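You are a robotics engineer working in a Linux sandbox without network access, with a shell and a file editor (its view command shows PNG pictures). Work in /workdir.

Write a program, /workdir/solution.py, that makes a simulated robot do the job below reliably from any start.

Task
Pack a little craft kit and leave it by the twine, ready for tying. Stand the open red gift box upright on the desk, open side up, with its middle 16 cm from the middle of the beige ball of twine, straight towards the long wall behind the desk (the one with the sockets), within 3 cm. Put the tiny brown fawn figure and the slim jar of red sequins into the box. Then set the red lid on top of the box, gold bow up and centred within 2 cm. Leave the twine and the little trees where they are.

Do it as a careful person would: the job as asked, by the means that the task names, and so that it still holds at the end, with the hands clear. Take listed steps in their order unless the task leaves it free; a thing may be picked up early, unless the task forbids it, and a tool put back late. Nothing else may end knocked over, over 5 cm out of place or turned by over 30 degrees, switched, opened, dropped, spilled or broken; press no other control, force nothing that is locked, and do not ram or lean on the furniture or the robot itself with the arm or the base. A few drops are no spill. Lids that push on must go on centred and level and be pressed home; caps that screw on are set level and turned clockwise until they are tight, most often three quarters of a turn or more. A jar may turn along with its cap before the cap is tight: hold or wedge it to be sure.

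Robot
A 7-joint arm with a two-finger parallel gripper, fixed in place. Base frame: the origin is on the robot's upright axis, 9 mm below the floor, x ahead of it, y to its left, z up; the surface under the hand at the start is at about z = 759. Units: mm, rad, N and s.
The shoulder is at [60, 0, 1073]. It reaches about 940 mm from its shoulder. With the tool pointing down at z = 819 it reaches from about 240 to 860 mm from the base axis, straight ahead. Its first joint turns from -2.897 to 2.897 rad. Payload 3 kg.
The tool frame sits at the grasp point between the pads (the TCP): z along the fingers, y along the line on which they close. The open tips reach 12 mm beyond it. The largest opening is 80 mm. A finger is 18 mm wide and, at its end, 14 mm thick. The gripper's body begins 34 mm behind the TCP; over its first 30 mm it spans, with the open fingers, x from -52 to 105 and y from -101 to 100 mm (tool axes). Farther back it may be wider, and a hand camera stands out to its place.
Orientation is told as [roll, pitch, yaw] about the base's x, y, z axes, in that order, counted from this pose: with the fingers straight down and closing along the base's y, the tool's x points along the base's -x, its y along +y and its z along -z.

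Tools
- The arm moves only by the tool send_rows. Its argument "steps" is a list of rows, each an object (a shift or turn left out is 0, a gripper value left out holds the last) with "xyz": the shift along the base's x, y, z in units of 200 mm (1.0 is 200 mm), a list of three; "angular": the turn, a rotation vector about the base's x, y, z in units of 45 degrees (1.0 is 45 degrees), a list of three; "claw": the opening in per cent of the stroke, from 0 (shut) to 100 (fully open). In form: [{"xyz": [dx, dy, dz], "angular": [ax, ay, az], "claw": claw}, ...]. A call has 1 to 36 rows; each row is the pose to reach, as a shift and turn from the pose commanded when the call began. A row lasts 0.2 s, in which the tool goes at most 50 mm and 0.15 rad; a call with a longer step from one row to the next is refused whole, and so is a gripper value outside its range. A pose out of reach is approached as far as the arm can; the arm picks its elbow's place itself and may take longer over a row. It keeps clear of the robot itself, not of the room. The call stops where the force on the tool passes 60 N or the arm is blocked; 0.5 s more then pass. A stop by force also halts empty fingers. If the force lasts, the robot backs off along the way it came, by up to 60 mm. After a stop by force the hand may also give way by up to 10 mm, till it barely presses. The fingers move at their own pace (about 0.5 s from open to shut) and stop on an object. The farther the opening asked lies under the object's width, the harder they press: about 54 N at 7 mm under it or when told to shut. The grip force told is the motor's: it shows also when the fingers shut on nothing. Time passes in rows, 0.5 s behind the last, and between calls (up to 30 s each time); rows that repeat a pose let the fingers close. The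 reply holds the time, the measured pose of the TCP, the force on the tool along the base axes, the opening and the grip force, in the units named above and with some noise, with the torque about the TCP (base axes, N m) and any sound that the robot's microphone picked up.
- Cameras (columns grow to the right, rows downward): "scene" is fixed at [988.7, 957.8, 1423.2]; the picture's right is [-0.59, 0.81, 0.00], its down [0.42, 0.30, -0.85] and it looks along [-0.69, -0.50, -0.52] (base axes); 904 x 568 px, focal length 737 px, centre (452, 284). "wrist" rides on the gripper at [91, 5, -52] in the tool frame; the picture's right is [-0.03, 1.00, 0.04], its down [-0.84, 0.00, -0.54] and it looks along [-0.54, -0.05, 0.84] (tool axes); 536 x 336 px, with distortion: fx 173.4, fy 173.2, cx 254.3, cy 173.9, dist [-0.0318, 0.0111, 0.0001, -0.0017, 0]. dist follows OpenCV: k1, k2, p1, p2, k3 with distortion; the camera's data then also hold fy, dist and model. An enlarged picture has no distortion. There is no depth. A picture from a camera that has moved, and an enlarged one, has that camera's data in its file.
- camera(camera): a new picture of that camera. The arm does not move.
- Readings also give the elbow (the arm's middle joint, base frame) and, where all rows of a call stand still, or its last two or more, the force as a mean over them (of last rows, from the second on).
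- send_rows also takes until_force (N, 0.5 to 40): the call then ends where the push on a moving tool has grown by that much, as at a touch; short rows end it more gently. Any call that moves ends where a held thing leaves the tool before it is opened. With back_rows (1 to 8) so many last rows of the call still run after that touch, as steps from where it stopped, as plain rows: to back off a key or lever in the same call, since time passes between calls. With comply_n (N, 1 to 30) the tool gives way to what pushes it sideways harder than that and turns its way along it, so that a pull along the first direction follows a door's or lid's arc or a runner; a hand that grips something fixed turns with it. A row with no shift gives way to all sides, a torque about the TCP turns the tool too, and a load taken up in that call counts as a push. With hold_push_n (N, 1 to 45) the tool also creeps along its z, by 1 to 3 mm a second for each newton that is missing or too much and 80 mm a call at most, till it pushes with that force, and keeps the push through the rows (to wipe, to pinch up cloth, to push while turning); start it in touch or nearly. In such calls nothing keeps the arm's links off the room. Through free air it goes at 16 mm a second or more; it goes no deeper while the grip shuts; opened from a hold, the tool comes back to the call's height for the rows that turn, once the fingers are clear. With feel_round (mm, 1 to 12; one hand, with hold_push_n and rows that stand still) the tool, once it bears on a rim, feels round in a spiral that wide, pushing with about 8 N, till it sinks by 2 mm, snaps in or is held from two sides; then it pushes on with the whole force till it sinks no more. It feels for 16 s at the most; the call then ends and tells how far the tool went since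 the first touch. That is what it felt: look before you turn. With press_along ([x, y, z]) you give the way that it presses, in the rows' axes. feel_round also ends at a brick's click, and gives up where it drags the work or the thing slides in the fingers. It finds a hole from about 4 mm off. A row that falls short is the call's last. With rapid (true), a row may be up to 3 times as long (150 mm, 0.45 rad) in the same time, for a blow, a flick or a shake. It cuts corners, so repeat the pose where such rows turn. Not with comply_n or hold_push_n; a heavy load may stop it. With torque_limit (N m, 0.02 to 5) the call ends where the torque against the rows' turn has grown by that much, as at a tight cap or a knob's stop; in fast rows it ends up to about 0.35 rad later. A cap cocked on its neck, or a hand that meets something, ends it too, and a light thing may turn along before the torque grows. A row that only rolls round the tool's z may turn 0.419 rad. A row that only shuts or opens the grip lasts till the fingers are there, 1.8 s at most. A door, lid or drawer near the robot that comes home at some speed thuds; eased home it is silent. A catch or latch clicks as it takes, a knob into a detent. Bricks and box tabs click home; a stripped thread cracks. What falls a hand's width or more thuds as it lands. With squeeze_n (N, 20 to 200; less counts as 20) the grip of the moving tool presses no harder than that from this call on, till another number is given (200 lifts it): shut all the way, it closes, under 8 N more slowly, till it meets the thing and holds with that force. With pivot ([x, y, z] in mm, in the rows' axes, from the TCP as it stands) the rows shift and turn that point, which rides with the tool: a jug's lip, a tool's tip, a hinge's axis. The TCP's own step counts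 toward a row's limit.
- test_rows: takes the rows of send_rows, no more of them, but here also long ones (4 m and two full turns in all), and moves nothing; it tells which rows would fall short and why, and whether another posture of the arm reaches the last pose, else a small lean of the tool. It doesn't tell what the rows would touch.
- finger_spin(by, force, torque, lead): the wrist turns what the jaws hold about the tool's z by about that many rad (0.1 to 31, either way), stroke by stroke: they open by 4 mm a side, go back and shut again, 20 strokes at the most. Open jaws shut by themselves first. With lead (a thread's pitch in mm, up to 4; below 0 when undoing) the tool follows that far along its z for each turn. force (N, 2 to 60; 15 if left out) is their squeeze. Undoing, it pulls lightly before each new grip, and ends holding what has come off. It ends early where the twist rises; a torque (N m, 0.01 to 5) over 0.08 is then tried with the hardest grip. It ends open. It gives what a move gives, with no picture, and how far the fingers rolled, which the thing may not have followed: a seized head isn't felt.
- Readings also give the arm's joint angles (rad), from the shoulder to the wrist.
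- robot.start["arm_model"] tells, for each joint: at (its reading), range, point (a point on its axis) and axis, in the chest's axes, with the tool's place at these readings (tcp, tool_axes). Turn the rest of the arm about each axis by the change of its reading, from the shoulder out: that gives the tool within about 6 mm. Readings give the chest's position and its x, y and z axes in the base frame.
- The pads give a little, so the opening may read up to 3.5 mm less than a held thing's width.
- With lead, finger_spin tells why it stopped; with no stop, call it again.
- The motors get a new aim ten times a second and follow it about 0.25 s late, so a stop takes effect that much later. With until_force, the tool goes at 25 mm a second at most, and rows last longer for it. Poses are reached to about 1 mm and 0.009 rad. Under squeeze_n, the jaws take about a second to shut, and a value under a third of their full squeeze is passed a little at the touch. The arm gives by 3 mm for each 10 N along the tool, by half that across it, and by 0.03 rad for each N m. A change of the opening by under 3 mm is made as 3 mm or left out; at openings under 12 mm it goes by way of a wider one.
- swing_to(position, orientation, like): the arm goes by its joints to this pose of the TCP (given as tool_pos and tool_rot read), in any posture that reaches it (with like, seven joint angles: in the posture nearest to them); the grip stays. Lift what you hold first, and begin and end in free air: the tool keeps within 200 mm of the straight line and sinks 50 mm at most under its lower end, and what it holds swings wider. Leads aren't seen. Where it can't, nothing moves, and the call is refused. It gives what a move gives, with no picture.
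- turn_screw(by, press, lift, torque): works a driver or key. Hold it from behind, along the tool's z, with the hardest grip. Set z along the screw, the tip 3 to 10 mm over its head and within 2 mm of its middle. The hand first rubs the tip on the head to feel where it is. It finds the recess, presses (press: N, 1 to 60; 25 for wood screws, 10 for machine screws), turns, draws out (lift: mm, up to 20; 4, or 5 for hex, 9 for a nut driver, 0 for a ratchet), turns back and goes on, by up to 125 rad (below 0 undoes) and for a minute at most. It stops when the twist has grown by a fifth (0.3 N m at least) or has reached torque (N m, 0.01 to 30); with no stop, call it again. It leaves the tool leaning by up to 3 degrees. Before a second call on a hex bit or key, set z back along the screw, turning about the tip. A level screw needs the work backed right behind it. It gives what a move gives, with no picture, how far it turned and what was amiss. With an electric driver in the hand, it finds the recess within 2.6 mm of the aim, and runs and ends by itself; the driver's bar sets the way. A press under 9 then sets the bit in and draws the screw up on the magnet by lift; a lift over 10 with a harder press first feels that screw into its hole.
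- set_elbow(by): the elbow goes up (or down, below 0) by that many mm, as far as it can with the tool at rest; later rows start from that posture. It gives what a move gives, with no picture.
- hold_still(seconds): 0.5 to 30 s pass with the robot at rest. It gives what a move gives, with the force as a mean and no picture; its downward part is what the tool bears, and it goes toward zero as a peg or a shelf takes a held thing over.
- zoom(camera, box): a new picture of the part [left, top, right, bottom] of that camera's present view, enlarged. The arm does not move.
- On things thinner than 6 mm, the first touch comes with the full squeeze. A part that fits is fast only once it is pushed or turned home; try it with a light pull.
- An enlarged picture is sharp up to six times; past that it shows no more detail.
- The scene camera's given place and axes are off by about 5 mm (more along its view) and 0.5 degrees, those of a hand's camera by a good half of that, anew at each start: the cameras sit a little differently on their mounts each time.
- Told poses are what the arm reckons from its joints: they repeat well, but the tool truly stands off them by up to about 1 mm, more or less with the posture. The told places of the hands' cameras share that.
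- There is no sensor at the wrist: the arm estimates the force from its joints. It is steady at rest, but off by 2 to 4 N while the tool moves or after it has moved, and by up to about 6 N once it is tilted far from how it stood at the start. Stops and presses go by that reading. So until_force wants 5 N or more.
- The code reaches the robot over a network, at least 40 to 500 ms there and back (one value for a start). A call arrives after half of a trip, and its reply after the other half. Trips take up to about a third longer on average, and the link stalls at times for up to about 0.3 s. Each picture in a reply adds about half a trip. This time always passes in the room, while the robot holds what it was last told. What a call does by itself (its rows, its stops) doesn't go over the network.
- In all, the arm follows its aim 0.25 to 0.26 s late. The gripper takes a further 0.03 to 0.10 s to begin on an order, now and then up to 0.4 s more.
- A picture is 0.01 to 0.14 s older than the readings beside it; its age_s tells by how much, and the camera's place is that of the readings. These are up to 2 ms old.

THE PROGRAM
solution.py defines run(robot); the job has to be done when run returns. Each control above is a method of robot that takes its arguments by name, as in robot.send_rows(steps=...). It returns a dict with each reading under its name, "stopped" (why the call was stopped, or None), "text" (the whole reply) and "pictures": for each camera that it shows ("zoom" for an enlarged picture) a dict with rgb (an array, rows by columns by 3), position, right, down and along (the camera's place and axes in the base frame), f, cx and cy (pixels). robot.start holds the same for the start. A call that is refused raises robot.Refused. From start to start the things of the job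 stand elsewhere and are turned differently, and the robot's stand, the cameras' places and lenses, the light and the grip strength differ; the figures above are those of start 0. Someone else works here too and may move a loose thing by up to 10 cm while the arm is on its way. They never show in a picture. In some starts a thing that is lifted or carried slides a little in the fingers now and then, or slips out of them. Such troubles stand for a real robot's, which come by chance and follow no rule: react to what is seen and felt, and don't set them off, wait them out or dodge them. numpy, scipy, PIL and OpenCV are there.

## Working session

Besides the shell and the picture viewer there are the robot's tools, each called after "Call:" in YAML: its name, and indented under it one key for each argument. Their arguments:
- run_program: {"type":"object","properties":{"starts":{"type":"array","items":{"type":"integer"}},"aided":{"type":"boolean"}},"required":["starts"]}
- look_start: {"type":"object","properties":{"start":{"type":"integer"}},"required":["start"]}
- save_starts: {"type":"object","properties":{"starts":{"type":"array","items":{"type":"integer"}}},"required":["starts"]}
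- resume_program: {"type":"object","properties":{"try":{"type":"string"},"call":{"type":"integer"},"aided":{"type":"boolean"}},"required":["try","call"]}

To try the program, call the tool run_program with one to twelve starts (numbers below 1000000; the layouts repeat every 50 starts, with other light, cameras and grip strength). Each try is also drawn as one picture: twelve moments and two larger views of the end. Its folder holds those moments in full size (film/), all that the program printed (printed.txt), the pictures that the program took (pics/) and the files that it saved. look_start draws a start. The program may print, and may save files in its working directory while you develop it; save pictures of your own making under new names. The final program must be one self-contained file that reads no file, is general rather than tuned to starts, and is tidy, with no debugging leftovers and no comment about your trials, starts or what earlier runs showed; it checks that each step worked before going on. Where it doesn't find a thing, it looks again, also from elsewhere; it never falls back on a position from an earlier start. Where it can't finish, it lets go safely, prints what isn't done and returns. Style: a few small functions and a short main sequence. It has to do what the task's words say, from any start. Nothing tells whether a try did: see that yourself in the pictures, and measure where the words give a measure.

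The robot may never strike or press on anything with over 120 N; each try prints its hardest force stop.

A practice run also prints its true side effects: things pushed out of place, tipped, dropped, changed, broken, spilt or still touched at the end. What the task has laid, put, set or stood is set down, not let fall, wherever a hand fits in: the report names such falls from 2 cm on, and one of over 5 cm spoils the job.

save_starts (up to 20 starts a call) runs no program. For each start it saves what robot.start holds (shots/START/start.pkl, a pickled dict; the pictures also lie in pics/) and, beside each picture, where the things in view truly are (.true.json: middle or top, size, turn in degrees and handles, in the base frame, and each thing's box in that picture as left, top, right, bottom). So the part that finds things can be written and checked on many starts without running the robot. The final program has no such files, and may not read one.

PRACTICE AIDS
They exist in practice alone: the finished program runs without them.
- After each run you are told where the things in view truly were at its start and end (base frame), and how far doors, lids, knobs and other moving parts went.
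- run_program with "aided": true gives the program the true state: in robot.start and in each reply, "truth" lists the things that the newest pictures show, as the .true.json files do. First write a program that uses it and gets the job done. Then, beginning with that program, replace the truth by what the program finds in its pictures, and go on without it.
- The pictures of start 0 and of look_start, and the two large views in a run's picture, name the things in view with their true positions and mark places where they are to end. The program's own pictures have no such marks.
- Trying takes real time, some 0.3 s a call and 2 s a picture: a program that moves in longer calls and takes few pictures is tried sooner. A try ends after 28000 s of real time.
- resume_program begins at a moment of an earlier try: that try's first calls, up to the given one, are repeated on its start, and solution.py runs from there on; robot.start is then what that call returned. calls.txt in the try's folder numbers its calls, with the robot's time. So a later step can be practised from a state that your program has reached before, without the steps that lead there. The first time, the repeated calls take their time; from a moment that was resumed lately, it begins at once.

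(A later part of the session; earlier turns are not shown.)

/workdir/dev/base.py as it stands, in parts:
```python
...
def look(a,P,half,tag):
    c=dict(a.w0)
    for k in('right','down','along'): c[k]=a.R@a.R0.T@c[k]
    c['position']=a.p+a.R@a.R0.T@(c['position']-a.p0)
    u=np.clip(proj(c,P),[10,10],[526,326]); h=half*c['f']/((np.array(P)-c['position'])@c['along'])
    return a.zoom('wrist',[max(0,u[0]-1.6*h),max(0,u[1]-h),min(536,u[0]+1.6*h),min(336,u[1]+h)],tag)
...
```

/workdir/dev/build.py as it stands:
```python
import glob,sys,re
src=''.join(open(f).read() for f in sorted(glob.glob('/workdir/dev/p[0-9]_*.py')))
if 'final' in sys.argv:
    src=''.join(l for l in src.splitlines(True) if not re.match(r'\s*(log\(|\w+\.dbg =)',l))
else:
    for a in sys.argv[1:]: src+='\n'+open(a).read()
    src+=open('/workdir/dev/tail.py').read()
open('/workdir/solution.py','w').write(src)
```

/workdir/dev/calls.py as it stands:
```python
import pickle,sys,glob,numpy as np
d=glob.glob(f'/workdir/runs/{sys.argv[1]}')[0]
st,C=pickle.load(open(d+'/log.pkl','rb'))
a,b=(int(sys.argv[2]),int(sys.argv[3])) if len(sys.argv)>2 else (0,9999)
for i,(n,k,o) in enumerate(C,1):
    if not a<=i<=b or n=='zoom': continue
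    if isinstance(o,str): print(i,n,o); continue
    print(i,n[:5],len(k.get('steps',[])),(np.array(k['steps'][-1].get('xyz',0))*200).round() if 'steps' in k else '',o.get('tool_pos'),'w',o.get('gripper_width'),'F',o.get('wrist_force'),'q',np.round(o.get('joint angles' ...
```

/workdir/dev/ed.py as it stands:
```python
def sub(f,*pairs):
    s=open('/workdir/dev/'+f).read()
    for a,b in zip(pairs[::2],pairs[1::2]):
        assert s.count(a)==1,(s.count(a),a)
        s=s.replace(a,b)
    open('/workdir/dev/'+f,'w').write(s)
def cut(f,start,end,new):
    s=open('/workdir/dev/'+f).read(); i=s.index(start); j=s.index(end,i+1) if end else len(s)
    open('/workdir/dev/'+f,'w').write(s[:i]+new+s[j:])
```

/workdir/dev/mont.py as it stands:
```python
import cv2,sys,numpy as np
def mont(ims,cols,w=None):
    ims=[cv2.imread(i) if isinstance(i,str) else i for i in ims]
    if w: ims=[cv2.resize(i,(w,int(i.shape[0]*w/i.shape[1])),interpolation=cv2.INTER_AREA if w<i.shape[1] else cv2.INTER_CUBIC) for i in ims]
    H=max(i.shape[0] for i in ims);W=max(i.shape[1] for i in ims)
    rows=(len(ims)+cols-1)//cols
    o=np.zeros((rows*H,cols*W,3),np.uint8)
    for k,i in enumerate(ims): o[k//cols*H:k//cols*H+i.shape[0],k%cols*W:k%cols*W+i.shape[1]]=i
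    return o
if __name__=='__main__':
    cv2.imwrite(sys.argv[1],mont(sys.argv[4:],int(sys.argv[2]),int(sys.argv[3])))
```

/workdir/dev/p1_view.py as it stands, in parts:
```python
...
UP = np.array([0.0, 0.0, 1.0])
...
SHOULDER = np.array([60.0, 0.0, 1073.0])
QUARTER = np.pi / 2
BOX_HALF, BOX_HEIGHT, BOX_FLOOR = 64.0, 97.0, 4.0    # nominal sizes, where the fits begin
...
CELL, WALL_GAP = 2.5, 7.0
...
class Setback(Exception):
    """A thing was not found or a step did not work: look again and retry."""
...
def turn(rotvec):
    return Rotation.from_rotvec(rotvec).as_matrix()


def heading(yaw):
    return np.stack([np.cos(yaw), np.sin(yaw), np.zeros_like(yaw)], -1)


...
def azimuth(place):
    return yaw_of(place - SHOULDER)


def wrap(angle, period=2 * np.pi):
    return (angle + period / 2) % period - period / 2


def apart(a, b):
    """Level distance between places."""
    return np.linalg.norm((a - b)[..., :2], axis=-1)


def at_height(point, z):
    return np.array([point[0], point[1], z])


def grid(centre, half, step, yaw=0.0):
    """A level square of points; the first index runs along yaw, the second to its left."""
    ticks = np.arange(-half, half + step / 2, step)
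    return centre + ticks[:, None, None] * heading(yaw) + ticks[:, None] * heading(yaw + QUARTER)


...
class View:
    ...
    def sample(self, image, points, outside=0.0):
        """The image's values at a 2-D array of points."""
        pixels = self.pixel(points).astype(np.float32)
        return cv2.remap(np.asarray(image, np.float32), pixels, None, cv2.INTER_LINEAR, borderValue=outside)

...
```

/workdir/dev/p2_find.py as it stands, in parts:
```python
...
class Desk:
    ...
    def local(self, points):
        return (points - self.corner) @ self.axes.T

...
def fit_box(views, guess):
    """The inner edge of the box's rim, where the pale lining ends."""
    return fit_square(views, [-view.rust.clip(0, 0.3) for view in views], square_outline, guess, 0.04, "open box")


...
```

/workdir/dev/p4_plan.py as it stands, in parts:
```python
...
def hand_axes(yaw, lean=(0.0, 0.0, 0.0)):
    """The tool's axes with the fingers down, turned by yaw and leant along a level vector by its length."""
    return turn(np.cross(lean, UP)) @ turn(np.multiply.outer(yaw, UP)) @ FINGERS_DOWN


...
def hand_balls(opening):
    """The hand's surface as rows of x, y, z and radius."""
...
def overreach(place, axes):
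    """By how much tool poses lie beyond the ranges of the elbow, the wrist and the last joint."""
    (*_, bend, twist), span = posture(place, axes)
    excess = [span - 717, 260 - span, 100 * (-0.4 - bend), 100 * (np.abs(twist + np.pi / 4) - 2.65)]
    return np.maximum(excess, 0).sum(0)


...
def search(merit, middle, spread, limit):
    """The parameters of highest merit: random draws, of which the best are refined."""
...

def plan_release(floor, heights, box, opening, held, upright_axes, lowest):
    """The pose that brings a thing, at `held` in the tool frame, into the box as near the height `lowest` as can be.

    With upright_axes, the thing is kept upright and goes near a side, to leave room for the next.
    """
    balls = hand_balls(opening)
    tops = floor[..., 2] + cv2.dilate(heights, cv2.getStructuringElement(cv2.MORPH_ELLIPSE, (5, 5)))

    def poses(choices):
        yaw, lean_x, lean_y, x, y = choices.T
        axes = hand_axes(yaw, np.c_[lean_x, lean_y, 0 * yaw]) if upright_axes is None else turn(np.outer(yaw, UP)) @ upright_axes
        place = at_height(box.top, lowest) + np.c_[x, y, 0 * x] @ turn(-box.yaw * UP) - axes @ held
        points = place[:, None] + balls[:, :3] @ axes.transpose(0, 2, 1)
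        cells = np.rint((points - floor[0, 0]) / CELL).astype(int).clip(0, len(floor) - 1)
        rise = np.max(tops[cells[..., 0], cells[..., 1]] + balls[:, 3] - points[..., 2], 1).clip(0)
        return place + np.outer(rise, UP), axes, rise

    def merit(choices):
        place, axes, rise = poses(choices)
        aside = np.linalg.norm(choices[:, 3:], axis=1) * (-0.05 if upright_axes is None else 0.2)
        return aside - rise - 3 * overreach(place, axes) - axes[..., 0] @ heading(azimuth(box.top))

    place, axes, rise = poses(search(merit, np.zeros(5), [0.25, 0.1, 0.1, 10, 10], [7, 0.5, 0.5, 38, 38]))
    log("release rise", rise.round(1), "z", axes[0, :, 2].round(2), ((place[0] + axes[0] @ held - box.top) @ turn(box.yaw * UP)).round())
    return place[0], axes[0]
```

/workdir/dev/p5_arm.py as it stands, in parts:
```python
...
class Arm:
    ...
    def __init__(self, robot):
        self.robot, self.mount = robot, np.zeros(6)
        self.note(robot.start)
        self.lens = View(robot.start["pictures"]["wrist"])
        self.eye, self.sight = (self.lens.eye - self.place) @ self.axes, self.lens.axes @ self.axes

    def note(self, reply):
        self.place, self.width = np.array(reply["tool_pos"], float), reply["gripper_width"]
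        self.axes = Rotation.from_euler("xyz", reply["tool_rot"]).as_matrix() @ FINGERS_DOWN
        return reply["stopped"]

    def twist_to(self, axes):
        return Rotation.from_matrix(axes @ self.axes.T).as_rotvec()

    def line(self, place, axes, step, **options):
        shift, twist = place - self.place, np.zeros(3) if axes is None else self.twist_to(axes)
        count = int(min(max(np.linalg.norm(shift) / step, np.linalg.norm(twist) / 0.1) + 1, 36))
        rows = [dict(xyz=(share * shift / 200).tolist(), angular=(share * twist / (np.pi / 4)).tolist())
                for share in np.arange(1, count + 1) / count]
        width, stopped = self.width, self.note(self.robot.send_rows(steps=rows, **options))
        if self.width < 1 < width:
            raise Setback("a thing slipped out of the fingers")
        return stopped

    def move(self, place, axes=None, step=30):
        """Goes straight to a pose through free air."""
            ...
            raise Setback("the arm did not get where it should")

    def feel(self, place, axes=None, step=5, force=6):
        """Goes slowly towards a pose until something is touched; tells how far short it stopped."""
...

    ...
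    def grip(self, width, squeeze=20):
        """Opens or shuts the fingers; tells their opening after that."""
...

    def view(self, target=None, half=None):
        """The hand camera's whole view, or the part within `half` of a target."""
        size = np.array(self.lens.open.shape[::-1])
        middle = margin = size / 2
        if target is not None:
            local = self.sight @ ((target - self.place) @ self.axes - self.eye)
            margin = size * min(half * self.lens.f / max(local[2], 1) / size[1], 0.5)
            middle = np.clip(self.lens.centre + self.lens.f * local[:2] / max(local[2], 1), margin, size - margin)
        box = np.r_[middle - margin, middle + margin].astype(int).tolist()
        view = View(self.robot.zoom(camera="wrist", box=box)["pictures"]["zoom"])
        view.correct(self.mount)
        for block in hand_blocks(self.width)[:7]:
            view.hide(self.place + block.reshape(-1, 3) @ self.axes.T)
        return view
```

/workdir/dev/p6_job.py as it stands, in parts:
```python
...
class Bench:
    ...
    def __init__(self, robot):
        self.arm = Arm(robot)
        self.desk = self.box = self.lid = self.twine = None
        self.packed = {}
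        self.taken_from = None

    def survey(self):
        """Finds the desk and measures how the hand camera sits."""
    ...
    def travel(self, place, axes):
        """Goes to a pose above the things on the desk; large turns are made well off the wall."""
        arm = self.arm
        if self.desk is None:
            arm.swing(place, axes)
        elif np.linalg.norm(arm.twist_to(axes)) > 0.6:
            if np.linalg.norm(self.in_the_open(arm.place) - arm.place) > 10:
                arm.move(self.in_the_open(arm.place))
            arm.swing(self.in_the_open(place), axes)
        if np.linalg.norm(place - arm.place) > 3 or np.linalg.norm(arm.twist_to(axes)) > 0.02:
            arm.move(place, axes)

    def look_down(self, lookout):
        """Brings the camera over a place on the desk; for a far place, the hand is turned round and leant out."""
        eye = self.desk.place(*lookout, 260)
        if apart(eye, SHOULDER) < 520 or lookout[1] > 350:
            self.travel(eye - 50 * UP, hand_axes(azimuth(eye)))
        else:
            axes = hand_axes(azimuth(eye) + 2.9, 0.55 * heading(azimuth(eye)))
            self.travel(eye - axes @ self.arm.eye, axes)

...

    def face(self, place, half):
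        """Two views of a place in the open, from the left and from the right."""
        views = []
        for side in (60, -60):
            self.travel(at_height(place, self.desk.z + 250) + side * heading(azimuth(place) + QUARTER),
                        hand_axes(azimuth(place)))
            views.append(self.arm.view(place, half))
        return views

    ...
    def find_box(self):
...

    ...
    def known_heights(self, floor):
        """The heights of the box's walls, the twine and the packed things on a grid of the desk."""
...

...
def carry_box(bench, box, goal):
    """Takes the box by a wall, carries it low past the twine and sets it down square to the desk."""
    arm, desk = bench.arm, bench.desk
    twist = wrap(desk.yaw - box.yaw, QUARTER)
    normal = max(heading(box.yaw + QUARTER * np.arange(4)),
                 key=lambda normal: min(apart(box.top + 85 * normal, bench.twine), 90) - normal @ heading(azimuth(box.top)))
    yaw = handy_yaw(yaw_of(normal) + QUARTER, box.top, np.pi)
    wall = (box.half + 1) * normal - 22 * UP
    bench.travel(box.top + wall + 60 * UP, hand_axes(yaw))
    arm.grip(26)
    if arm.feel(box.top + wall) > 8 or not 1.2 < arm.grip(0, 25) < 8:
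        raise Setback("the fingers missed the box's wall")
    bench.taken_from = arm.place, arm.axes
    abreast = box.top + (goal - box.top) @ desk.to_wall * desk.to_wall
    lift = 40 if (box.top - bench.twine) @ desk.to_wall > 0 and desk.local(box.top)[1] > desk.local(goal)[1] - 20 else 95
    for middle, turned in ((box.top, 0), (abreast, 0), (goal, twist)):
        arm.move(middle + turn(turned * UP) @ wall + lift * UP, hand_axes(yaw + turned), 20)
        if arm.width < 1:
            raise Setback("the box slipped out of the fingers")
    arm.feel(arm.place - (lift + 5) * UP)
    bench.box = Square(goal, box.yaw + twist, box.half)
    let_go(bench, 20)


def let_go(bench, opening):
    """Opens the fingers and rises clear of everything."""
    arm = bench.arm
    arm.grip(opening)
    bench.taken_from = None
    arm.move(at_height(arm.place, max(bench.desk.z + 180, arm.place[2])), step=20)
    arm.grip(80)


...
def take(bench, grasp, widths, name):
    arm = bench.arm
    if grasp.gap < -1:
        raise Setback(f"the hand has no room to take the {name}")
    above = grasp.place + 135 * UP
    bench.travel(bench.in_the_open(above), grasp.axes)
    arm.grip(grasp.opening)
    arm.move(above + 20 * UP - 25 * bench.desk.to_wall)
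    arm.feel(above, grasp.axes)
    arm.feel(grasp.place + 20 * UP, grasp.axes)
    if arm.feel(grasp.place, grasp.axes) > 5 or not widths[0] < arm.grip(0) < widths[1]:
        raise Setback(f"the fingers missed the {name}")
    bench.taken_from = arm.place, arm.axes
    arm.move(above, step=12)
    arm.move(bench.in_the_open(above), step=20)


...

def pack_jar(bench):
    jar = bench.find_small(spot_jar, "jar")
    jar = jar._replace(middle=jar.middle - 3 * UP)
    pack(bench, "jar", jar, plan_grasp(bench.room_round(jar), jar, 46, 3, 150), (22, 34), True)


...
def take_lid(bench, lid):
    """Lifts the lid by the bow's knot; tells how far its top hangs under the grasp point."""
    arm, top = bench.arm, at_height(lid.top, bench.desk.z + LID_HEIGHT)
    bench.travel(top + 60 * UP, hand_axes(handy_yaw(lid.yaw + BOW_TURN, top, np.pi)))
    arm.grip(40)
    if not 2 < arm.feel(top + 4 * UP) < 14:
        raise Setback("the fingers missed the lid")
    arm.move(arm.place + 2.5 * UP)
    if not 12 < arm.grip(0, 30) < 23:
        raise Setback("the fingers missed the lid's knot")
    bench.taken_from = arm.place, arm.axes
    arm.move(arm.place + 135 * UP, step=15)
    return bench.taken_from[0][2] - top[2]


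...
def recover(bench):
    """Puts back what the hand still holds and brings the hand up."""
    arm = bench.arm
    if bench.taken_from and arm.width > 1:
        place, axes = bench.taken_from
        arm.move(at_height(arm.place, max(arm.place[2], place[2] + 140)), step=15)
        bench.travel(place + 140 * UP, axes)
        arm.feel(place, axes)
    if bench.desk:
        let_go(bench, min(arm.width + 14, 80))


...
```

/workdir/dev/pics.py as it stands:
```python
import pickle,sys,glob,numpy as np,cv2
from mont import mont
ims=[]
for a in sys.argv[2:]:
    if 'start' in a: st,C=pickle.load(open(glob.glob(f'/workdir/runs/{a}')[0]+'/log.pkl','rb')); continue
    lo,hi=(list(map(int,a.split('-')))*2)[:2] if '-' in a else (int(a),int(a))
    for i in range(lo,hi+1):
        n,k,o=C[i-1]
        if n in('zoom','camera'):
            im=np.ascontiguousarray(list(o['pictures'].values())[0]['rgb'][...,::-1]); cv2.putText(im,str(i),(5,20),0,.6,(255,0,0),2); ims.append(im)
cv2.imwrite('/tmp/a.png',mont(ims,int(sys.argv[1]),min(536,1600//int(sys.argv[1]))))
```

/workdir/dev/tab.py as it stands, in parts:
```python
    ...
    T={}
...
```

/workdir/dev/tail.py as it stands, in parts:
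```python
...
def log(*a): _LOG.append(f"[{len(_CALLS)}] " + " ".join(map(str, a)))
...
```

```bash
cd /workdir/dev; python3 calls.py 021_start1 | grep stopped | grep -v 'changed b' | head -5; echo; python3 calls.py 021_start6 30 37; echo;  python3 calls.py 021_start7 175 191; python3 calls.py 021_start5 95 106;  python3 pics.py 4 021_start7 165-169 021_start1 167-170 021_start6 196-199 021_start7 270
```

```text
163 send_ 27 [   0.    0. -132.] [633.0, 125.1, 811.4] w 5.0 F [-1.6, -0.5, 1.9] q [0.4, 0.5, -0.2, 2.1, 0.2, 0.5, -0.0] stopped in row 27: the force on the tool passed it

31 send_ 4 [-84. -78.  -0.] [-101.2, 610.8, 933.2] w 80.1 F [-1.6, -0.3, 2.3] q [1.8, 0.3, 0.0, 2.3, -0.2, 0.0, -2.7] 
34 send_ 6 [ 104. -133.   -0.] [3.2, 478.8, 931.8] w 80.1 F [-1.8, 0.0, 2.0] q [2.9, 0.0, -1.1, 2.8, 0.3, -0.2, -3.1] 
37 send_ 6 [121. 113.   1.] [3.3, 478.6, 931.9] w 80.1 F [-1.8, 0.0, 1.8] q [2.9, -0.0, -1.1, 2.8, 0.3, -0.2, -3.1] 

175 send_ 24 [   0.   -0. -115.] [36.3, 824.4, 796.3] w 33.7 F [0.2, -0.1, 0.5] q [1.5, 1.2, 0.2, 1.0, 0.1, 0.7, -1.0] 
176 send_ 4 [  0.  -0. -20.] [36.6, 824.1, 776.8] w 33.7 F [0.9, 1.2, 0.6] q [1.5, 1.2, 0.2, 1.0, 0.1, 0.6, -1.0] 
177 send_ 2 0 [36.7, 824.0, 776.7] w 19.1 F [0.9, 1.2, 0.5] q [1.5, 1.2, 0.2, 1.0, 0.1, 0.6, -1.0] 
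178 send_ 12 [ -0.   0. 135.] [36.1, 824.1, 912.0] w 19.1 F [0.1, 1.1, -0.1] q [1.5, 0.9, 0.2, 1.1, 0.2, 0.8, -1.0] 
179 send_ 11 [ 139. -141.   74.] [174.3, 683.4, 985.8] w 19.1 F [-0.8, 0.7, 0.2] q [1.1, 0.4, 0.3, 1.8, 0.3, 0.7, -1.3] 
180 swing 0  [270.4, 640.3, 991.9] w 4.3 F [0.4, 0.4, 0.5] q [1.1, 0.4, 0.1, 1.8, 0.1, 0.7, -0.6] the held thing left the tool; the commanded pose i
181 swing 0  [433.0, 145.2, 1218.9] w 0.0 F [-0.4, -0.8, 1.0] q [0.4, -0.5, 0.0, 2.2, 0.0, 1.4, -0.0] 
183 send_ 6 [-100.  147.    0.] [332.8, 292.7, 1219.0] w 0.0 F [-0.7, -1.3, -0.2] q [0.6, -0.5, 0.2, 2.2, 0.1, 1.5, -0.1] 
185 send_ 6 [-155.   89.    0.] [178.2, 382.3, 1218.7] w 0.0 F [-0.2, 0.0, -0.2] q [0.8, -0.6, 0.4, 2.2, 0.2, 1.5, -0.2] 
187 send_ 12 [ 205.  183. -212.] [382.6, 565.0, 1007.1] w 0.0 F [-0.9, 0.5, 1.1] q [0.7, 0.4, 0.4, 1.7, -0.2, 1.1, 0.2] 
189 send_ 4 [ 99. -68.  -1.] [481.5, 496.3, 1007.0] w 0.0 F [-0.8, 0.1, -0.1] q [0.6, 0.4, 0.4, 1.7, -0.2, 1.1, 0.0] 
191 send_ 3 [-51.  29. -63.] [430.5, 525.7, 944.5] w 0.0 F [0.8, 0.1, 1.0] q [0.6, 0.4, 0.4, 1.8, -0.2, 0.9, 0.0] 
95 send_ 4 [-59.  65. -46.] [747.6, 261.9, 951.7] w 27.4 F [0.0, 0.2, 0.3] q [0.4, 0.6, -0.1, 1.6, -0.0, 0.8, 0.2] 
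96 send_ 27 [   0.   -0. -131.] [748.7, 262.2, 826.0] w 27.4 F [0.2, -1.5, 0.3] q [0.4, 0.8, -0.0, 1.6, -0.0, 0.5, 0.2] stopped in row 27: the force on the tool changed b
97 send_ 2 0 [748.7, 262.2, 826.0] w 43.4 F [0.6, -1.5, -0.5] q [0.4, 0.8, -0.0, 1.6, -0.0, 0.5, 0.2] 
98 send_ 6 [  0.   0. 101.] [748.2, 261.5, 927.1] w 43.4 F [-0.2, -0.1, 0.6] q [0.4, 0.6, -0.0, 1.6, -0.0, 0.7, 0.2] 
99 send_ 2 0 [748.3, 261.5, 927.3] w 80.0 F [-0.3, 0.0, 0.8] q [0.4, 0.6, -0.0, 1.6, -0.0, 0.7, 0.2] 
100 send_ 4 [52. 60. 70.] [795.5, 317.0, 991.4] w 80.0 F [-0.1, 1.5, 0.6] q [0.4, 1.1, 0.0, 0.5, -0.0, 1.5, 0.1] 
102 send_ 4 [  45. -108.    6.] [808.6, 279.5, 993.8] w 80.0 F [1.1, -0.3, 0.9] q [0.4, 1.1, 0.0, 0.5, 0.0, 1.5, 0.0] 
103 send_ 2 0 [808.5, 279.6, 993.4] w 80.0 F [1.0, -0.2, 0.7] q [0.4, 1.1, 0.0, 0.5, 0.0, 1.5, 0.0] 
104 send_ 1 [0. 0. 0.] [808.5, 279.6, 993.5] w 80.0 F [1.1, -0.3, 0.6] q [0.4, 1.1, 0.0, 0.5, 0.0, 1.5, 0.0] 
105 send_ 2 0 [808.5, 279.6, 993.5] w 80.0 F [1.0, -0.2, 0.7] q [0.4, 1.1, 0.0, 0.5, 0.0, 1.5, 0.0] 
106 swing 0  [493.5, 451.9, 977.4] w 80.0 F [-0.3, -0.3, 0.2] q [0.8, 0.2, 0.0, 2.3, -0.2, 0.1, -2.7] 
```

View /tmp/a.png

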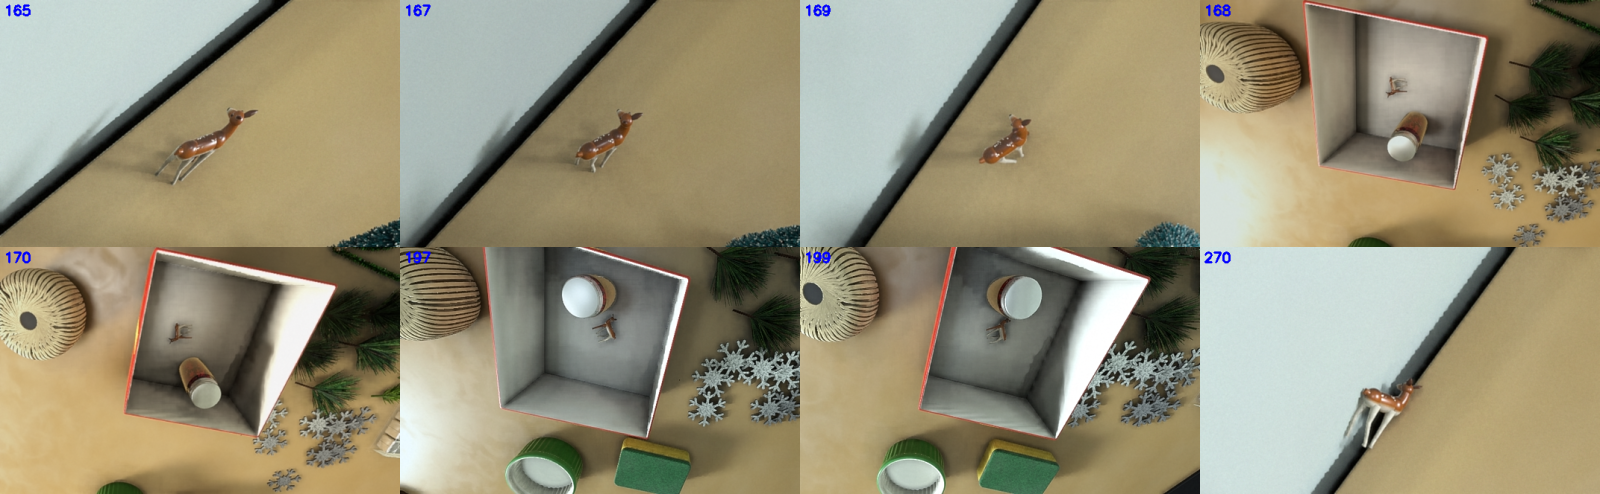

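```bash
cd /workdir/dev; cat > /tmp/e.py <<'E'
from ed import *
cut('p4_plan.py','def plan_release',None,'''def plan_release(floor, heights, box, thing, grasp, upright):
    """The pose that brings a gripped thing as far down into the box as the hand can go.

    A thing that is to stay upright goes near a side, to leave room for the next.
    """
    balls, held = hand_balls(grasp.opening), (thing.middle - grasp.place) @ grasp.axes
    tops = floor[..., 2] + 3 + cv2.dilate(heights, cv2.getStructuringElement(cv2.MORPH_ELLIPSE, (5, 5)))

    def poses(choices):
        yaw, lean_x, lean_y, x, y = choices.T
        axes = turn(np.outer(yaw, UP)) @ grasp.axes if upright else hand_axes(yaw, np.c_[lean_x, lean_y, 0 * yaw])
        place = at_height(box.top, thing.middle[2] - 2) + np.c_[x, y, 0 * x] @ turn(-box.yaw * UP) - axes @ held
        points = place[:, None] + balls[:, :3] @ axes.transpose(0, 2, 1)
        cells = np.rint((points - floor[0, 0]) / CELL).astype(int).clip(0, len(floor) - 1)
        rise = np.max(tops[cells[..., 0], cells[..., 1]] + balls[:, 3] - points[..., 2], 1).clip(0)
        return place + np.outer(rise, UP), axes, rise

    def merit(choices):
        place, axes, rise = poses(choices)
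        aside = np.linalg.norm(choices[:, 3:], axis=1) * (0.2 if upright else -0.05)
        return aside - rise - 3 * overreach(place, axes) + axes[..., 0] @ grasp.axes[:, 0]

    play = box.half - thing.length / 2 - 12
    place, axes, rise = poses(search(merit, np.zeros(5), [0.25, 0.1, 0.1, 10, 10], [7, 0.5, 0.5, play, play]))
    log("release rise", rise.round(1), "z", axes[0, :, 2].round(2), ((place[0] + axes[0] @ held - box.top) @ turn(box.yaw * UP)).round())
    return place[0], axes[0]
''')
sub('p5_arm.py','''        width, stopped = self.width, self.note(self.robot.send_rows(steps=rows, **options))
        if self.width < 1 < width:
            raise Setback("a thing slipped out of the fingers")
        return stopped
''','''        return self.note(self.robot.send_rows(steps=rows, **options))
''',
'''        self.robot, self.mount = robot, np.zeros(6)
''','''        self.robot, self.mount = robot, np.zeros(6)
        self.taken_from = None    # while it holds a thing, the pose in which it took it
''',
'''        return reply["stopped"]
''','''        self.elbow_is_up = abs(reply["joint angles"][2]) < 0.7
        if self.taken_from and (self.width < 1 or "left the tool" in (reply["stopped"] or "")):
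            self.taken_from = None
            raise Setback("a thing slipped out of the fingers")
        return reply["stopped"]
''',
'''    def view(self''','''    def take(self, widths, squeeze, name):
        """Shuts the fingers on a thing whose width lies in a range."""
        if not widths[0] < self.grip(0, squeeze) < widths[1]:
            raise Setback(f"the fingers missed the {name}")
        self.taken_from = self.place, self.axes

    def view(self''')
cut('p6_job.py','    def look_down','    def face','''    def look_down(self, place):
        """Brings the camera over a place; for one far off or by the wall, the hand is turned round and leant out."""
        yaw, eye = azimuth(place), at_height(place, self.desk.z + 260)
        if apart(eye, SHOULDER) > 650 or self.desk.local(eye)[1] < 150:
            axes = hand_axes(yaw + 2.9, 0.55 * heading(yaw))
        else:
            axes, eye = hand_axes(yaw), eye - 50 * heading(yaw)
        self.travel(eye - axes @ self.arm.eye, axes)

    def scan(self, lookouts):
        views = []
        for lookout in lookouts:
            self.look_down(self.desk.place(*lookout))
            views += [self.arm.view(), self.arm.view(self.desk.place(*lookout), 125)]
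        return views

    def inspect(self, place, half):
        """Enlarged views of a place from the three nearest lookouts."""
        views = []
        for lookout in sorted(self.LOOKOUTS, key=lambda lookout: apart(self.desk.place(*lookout), place))[2::-1]:
            self.look_down(self.desk.place(*lookout))
            views.append(self.arm.view(place, half))
        return views

    def box_has_gained(self):
        """Whether something coloured has come onto the box's pale floor since the last look."""
        middle = at_height(self.box.top, self.desk.z + BOX_FLOOR)
        covered = []
        for side in (25, -25):
            self.look_down(middle + side * heading(azimuth(middle) + QUARTER))
            view = self.arm.view(middle, 110)
            rust = view.sample(view.rust, grid(middle, self.box.half - 5, 1, self.desk.yaw + wrap(self.box.yaw - self.desk.yaw, QUARTER))[:115, :115])
            covered.append(rust > np.percentile(rust, 40) + 0.1)
        gain = (covered & ~self.covered).sum((1, 2))
        log("gain", gain)
        self.covered = ndimage.maximum_filter(covered, (1, 9, 9))
        return gain.max() > 25

    def box_is_in_place(self):
        """Whether a glance from where the hand is shows the box where it was."""
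        try:
            return apart(fit_box([self.arm.view()], self.box).top, self.box.top) < 6
        except Setback:
            return False

''')
sub('p6_job.py','''        self.taken_from = None

    def survey''','''        self.covered = np.array(False)

    def survey''',
'elif np.linalg.norm(arm.twist_to(axes)) > 0.6:','elif np.linalg.norm(arm.twist_to(axes)) > 0.6 or not arm.elbow_is_up:',
'''    if arm.feel(box.top + wall) > 8 or not 1.2 < arm.grip(0, 25) < 8:
        raise Setback("the fingers missed the box's wall")
    bench.taken_from = arm.place, arm.axes
''','''    if arm.feel(box.top + wall) > 8:
        raise Setback("the fingers did not pass the box's wall")
    arm.take((1.2, 8), 25, "box")
''','''        if arm.width < 1:
            raise Setback("the box slipped out of the fingers")
''','',
'''    arm.grip(opening)
    bench.taken_from = None
''','''    arm.taken_from = None
    arm.grip(opening)
''',
'''    if not 12 < arm.grip(0, 30) < 23:
        raise Setback("the fingers missed the lid's knot")
    bench.taken_from = arm.place, arm.axes
''','''    arm.take((12, 23), 30, "lid")
''','return bench.taken_from[0]','return arm.taken_from[0]',
'''    if bench.taken_from and arm.width > 1:
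        place, axes = bench.taken_from
''','''    if arm.taken_from:
        place, axes = arm.taken_from
''')
cut('p6_job.py','    if arm.feel(grasp.place, grasp.axes) > 5','def pack_jar','''    if arm.feel(grasp.place, grasp.axes) > 5:
        raise Setback(f"the hand met something on its way to the {name}")
    arm.take(widths, 20, name)
    arm.move(above, step=20)


def pack(bench, name, thing, grasp, widths, upright):
    arm = bench.arm
    take(bench, grasp, widths, name)
    for moved in (False, True):
        box = bench.find_box() if moved else bench.box
        floor = grid(at_height(box.top, bench.desk.z), 200, CELL)
        place, axes = plan_release(floor, bench.known_heights(floor), box, thing, grasp, upright)
        bench.travel(place + 125 * UP, axes)
        if moved or bench.box_is_in_place():
            break
    if arm.feel(place, axes) > 25:
        raise Setback(f"the {name} did not go into the box")
    let_go(bench, grasp.opening)
    if not bench.box_has_gained():
        raise Setback(f"the {name} is not to be seen in the box")
    bench.packed[name] = place + (thing.middle - grasp.place) @ grasp.axes @ axes.T


''')
E
PYTHONPATH=$PYTHONPATH:. python3 /tmp/e.py; python3 build.py; cd ..; python3 dev/tab.py | grep -v desk | sed 's/\[[0-9]*, [0-9]*, [0-9]*\]//g; s/t0[.0]*//g' | awk '{print NR-1, $0}' | sed 's/  */ /g' | cut -d'|' -f1,3-
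```

```text
0 box [-719 -227] r491 y190 | twi [-571 -320] r628 y0 | fig [-659 302] r830 y139 | jar [-531 251] r885 y11 
1 box [-754 -252] r369 y6 | fig [-797 263] r604 y205 | jar [-529 247] r771 y14 
2 box [-761 -221] r363 y264 | fig [-716 284] r722 y69 | jar [-551 270] r813 y344 
3 box [499 50] r441 y273 | fig [348 546] r617 y11 | jar [625 571] r803 y14 
4 box [-719 -199] r448 y0 | fig [-688 306] r754 y203 | jar [-553 261] r814 y348 
5 box [-673 -192] r506 y265 | fig [-826 156] r589 y55 | jar [-555 257] r842 y343 
6 box [-770 -228] r370 y267 | fig [-648 312] r791 y94 | jar [-555 281] r827 y353 
7 box [-643 -244] r516 y97 | twi [-516 -327] r642 y0 | jar [-538 245] r818 y15 
8 box [-747 -189] r459 y210 | twi [-534 -326] r648 y0 | fig [-565 317] r899 y19 | jar [-551 265] r872 y4 
9 box [-722 -190] r376 y0 | fig [-621 317] r736 y234 | jar [-559 273] r746 y346 
10 box [-718 -201] r429 y0 | fig [-770 260] r636 y267 | jar [-543 254] r787 y14 
11 box [299 297] r381 y123 | fig [ 29 495] r495 y13 | jar [154 763] r768 y24 
12 box [-728 -250] r420 y356 | twi [-454 -319] r698 y0 | fig [-631 163] r653 y19 | jar [-541 262] r785 y1 
13 box [-628 -276] r542 y10 | fig [-504 268] r899 y349 | jar [-557 269] r861 y349 
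14 box [-634 -265] r495 y351 | fig [-491 258] r889 y115 | jar [-561 266] r848 y0 
15 box [-637 -181] r576 y275 | fig [-568 323] r902 y180 | jar [-547 278] r886 y10 
16 box [-686 -258] r433 y280 | fig [-827 259] r654 y107 | jar [-556 246] r800 y354 
17 box [-583 -258] r591 y179 | twi [-449 -306] r728 y0 | fig [-525 253] r812 y83 | jar [-557 274] r800 y357 
18 box [414 111] r370 y1 | twi [656 111] r606 y5 | fig [454 729] r828 y253 | jar [597 680] r866 y24 
19 box [-686 -179] r450 y270 | fig [-817 19] r436 y2 | jar [-552 260] r794 y5 
```

Call:
run_program:
  starts: [8,13,14,15]

```text
start 8: the program ran to its end; ended at 499 s after 312 calls; force stops 0; side effects: none; picture: runs/022_start8/film.png
truly, at the start (base frame, mm): gift box middle [263.0, 412.0, 804.0], turned -105.0 degrees; craft desk top [658.0, 1074.0, 756.0], turned 45.0 degrees; fawn figurine middle [34.0, 899.0, 769.0], turned 64.0 degrees; sequin jar middle [81.0, 872.0, 794.0], turned 49.0 degrees; box lid middle [450.0, 226.0, 781.0], turned 116.0 degrees; ball of twine middle [511.0, 466.0, 792.0], turned 45.0 degrees; white pom-pom middle [150.0, 491.0, 761.0], turned 45.0 degrees; white pom-pom middle [161.0, 509.0, 761.0], turned 44.0 degrees; white pom-pom middle [167.0, 517.0, 760.0], turned 45.0 degrees; white pom-pom middle [172.0, 525.0, 760.0], turned 45.0 degrees; white pom-pom middle [147.0, 501.0, 761.0], turned 45.0 degrees; white pom-pom middle [178.0, 533.0, 760.0], turned 45.0 degrees; white pom-pom middle [183.0, 541.0, 760.0], turned 45.0 degrees; white pom-pom middle [158.0, 518.0, 760.0], turned 44.0 degrees; white pom-pom middle [163.0, 526.0, 760.0], turned 45.0 degrees; white pom-pom middle [188.0, 550.0, 761.0], turned 45.0 degrees
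truly, at the end (base frame, mm): gift box middle [397.0, 578.0, 804.0], turned -135.0 degrees; fawn figurine middle [34.0, 899.0, 769.0], turned 64.0 degrees; sequin jar middle [421.0, 543.0, 798.0], turned 83.0 degrees; box lid middle [450.0, 226.0, 781.0], turned 116.0 degrees; frosted bottle-brush tree middle [17.0, 792.0, 807.0], turned 45.0 degrees; blue bottle-brush tree middle [50.0, 834.0, 795.0], turned 45.0 degrees; leaning frosted bottle-brush tree middle [-8.0, 751.0, 806.0], turned 45.0 degrees; mini teal bottle-brush tree middle [65.0, 787.0, 775.0], turned 39.0 degrees; mini teal bottle-brush tree middle [78.0, 825.0, 777.0], turned 45.0 degrees; tall green bottle-brush tree middle [-33.0, 704.0, 809.0], turned 45.0 degrees; fir sprig middle [110.0, 783.0, 763.0], turned 45.0 degrees; fir sprig middle [121.0, 804.0, 763.0], turned 45.0 degrees; fir sprig middle [139.0, 816.0, 763.0], turned 45.0 degrees; mini gift parcel middle [163.0, 860.0, 766.0], turned 50.0 degrees; fir sprig middle [158.0, 717.0, 763.0], turned 45.0 degrees; fir sprig middle [173.0, 741.0, 763.0], turned 45.0 degrees
Setback: the hand has no room to take the fawn.
Setback: the hand has no room to take the fawn.
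Setback: the hand has no room to take the fawn.
Setback: the hand has no room to take the fawn.
Setback: the hand has no room to take the fawn.
Not done: put the fawn into the box; set the lid on the box.

start 13: the program ran to its end; ended at 434 s after 317 calls; force stops 0; side effects: none; picture: runs/022_start13/film.png
truly, at the start (base frame, mm): gift box middle [418.0, 408.0, 792.0], turned 52.0 degrees; craft desk top [700.0, 1033.0, 743.0], turned 42.0 degrees; fawn figurine middle [146.0, 895.0, 758.0], turned 31.0 degrees; sequin jar middle [106.0, 860.0, 781.0], turned 31.0 degrees; box lid middle [567.0, 254.0, 769.0], turned -51.0 degrees; white pom-pom middle [170.0, 471.0, 749.0], turned 42.0 degrees; pom-pom zip bag middle [152.0, 530.0, 747.0]; white pom-pom middle [182.0, 488.0, 748.0], turned 42.0 degrees; berry zip bag middle [63.0, 599.0, 747.0]; light green pom-pom middle [174.0, 556.0, 748.0], turned 42.0 degrees; white pom-pom middle [187.0, 546.0, 748.0], turned 42.0 degrees; white pom-pom middle [205.0, 520.0, 748.0], turned 42.0 degrees; neon yellow pom-pom middle [195.0, 540.0, 748.0], turned 42.0 degrees; tall green bottle-brush tree middle [-4.0, 691.0, 795.0], turned 42.0 degrees; tinsel pipe cleaner middle [140.0, 606.0, 749.0]; white pom-pom middle [210.0, 528.0, 749.0], turned 42.0 degrees
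truly, at the end (base frame, mm): gift box middle [506.0, 625.0, 792.0], turned 43.0 degrees; fawn figurine middle [146.0, 895.0, 758.0], turned 31.0 degrees; sequin jar middle [533.0, 600.0, 785.0], turned 52.0 degrees; box lid middle [567.0, 254.0, 769.0], turned -51.0 degrees; frosted bottle-brush tree middle [49.0, 776.0, 794.0], turned 42.0 degrees; blue bottle-brush tree middle [84.0, 817.0, 781.0], turned 42.0 degrees; leaning frosted bottle-brush tree middle [23.0, 736.0, 792.0], turned 42.0 degrees; mini teal bottle-brush tree middle [94.0, 787.0, 763.0], turned 42.0 degrees; mini teal bottle-brush tree middle [111.0, 807.0, 764.0], turned 42.0 degrees; fir sprig middle [142.0, 764.0, 751.0], turned 42.0 degrees; tall green bottle-brush tree middle [-4.0, 691.0, 795.0], turned 42.0 degrees; fir sprig middle [154.0, 785.0, 751.0], turned 42.0 degrees; fir sprig middle [171.0, 796.0, 751.0], turned 42.0 degrees; mini gift parcel middle [198.0, 839.0, 753.0], turned 48.0 degrees; fir sprig middle [188.0, 696.0, 750.0], turned 42.0 degrees; fir sprig middle [204.0, 719.0, 751.0], turned 42.0 degrees
Setback: the hand has no room to take the fawn.
Setback: the hand has no room to take the fawn.
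Setback: the hand has no room to take the fawn.
Setback: the hand has no room to take the fawn.
Setback: the hand has no room to take the fawn.
Not done: put the fawn into the box; set the lid on the box.

start 14: the program ran to its end; ended at 647 s after 477 calls; force stops 0; side effects: none; picture: runs/022_start14/film.png
truly, at the start (base frame, mm): gift box middle [345.0, 405.0, 798.0], turned 33.0 degrees; craft desk top [639.0, 1026.0, 750.0], turned 42.0 degrees; fawn figurine middle [102.0, 889.0, 764.0], turned 157.0 degrees; sequin jar middle [44.0, 848.0, 788.0], turned 42.0 degrees; box lid middle [551.0, 241.0, 775.0], turned -127.0 degrees; white pom-pom middle [138.0, 505.0, 755.0], turned 43.0 degrees; white pom-pom middle [133.0, 497.0, 754.0], turned 42.0 degrees; white pom-pom middle [127.0, 490.0, 754.0], turned 42.0 degrees; white pom-pom middle [144.0, 513.0, 754.0], turned 42.0 degrees; white pom-pom middle [121.0, 482.0, 755.0], turned 42.0 degrees; white pom-pom middle [149.0, 521.0, 755.0], turned 42.0 degrees; white pom-pom middle [115.0, 473.0, 754.0], turned 42.0 degrees; white pom-pom middle [109.0, 464.0, 754.0], turned 42.0 degrees; white pom-pom middle [129.0, 506.0, 754.0], turned 42.0 degrees; white pom-pom middle [123.0, 499.0, 755.0], turned 42.0 degrees; white pom-pom middle [118.0, 491.0, 754.0], turned 42.0 degrees
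truly, at the end (base frame, mm): gift box middle [442.0, 634.0, 798.0], turned 42.0 degrees; craft desk top [639.0, 1026.0, 750.0], turned 42.0 degrees; fawn figurine middle [306.0, 206.0, 754.0], turned 146.0 degrees; sequin jar middle [418.0, 603.0, 792.0], turned -2.0 degrees; box lid middle [551.0, 241.0, 775.0], turned -127.0 degrees; pine pick middle [254.0, 698.0, 768.0], turned 42.0 degrees; pine pick middle [200.0, 674.0, 766.0], turned 42.0 degrees; pine pick middle [261.0, 642.0, 767.0], turned 42.0 degrees; pine pick middle [176.0, 641.0, 767.0], turned 42.0 degrees; fir sprig middle [182.0, 751.0, 757.0], turned 42.0 degrees; glitter snowflake middle [259.0, 759.0, 753.0], turned 44.0 degrees; glitter snowflake middle [277.0, 741.0, 753.0], turned 11.0 degrees; fir sprig middle [156.0, 739.0, 757.0], turned 42.0 degrees; pine pick middle [219.0, 616.0, 766.0], turned 42.0 degrees; glitter snowflake middle [237.0, 768.0, 751.0], turned -139.0 degrees; mini gift parcel middle [183.0, 787.0, 760.0], turned 48.0 degrees
Setback: a thing slipped out of the fingers.
Setback: the fawn was not found.
Setback: the fawn was not found.
Setback: the fawn was not found.
Setback: the fawn was not found.
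Not done: put the fawn into the box; set the lid on the box.

start 15: the program ran to its end; ended at 202 s after 131 calls; force stops 0; side effects: none; picture: runs/022_start15/film.png
truly, at the start (base frame, mm): gift box middle [344.0, 502.0, 792.0], turned -39.0 degrees; craft desk top [656.0, 1086.0, 743.0], turned 46.0 degrees; fawn figurine middle [29.0, 902.0, 757.0], turned -134.0 degrees; sequin jar middle [76.0, 886.0, 781.0], turned 56.0 degrees; box lid middle [656.0, 391.0, 769.0], turned -113.0 degrees
truly, at the end (base frame, mm): gift box middle [458.0, 724.0, 792.0], turned -44.0 degrees; craft desk top [656.0, 1086.0, 743.0], turned 46.0 degrees; fawn figurine middle [29.0, 902.0, 757.0], turned -134.0 degrees; sequin jar middle [76.0, 886.0, 781.0], turned 56.0 degrees; box lid middle [656.0, 391.0, 769.0], turned -113.0 degrees; pine pick middle [322.0, 681.0, 761.0], turned 63.0 degrees; glitter snowflake middle [358.0, 758.0, 744.0], turned -143.0 degrees; pine pick middle [290.0, 736.0, 761.0], turned 46.0 degrees; ball of twine middle [575.0, 615.0, 779.0], turned 46.0 degrees; pine pick middle [261.0, 651.0, 760.0], turned 46.0 degrees; glitter snowflake middle [311.0, 780.0, 747.0], turned 14.0 degrees; glitter snowflake middle [340.0, 812.0, 746.0], turned -145.0 degrees; glitter snowflake middle [382.0, 830.0, 746.0], turned 29.0 degrees; pine pick middle [238.0, 708.0, 760.0], turned 46.0 degrees; glitter snowflake middle [292.0, 796.0, 747.0], turned 47.0 degrees; sponge middle [497.0, 843.0, 760.0]
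Setback: the arm did not get where it should.
Setback: the arm did not get where it should.
Setback: the arm did not get where it should.
Setback: it found no way there; nothing moved.
Setback: it found no way there; nothing moved.
Not done: stand the box by the twine; put the jar into the box; put the fawn into the box; set the lid on the box.
```

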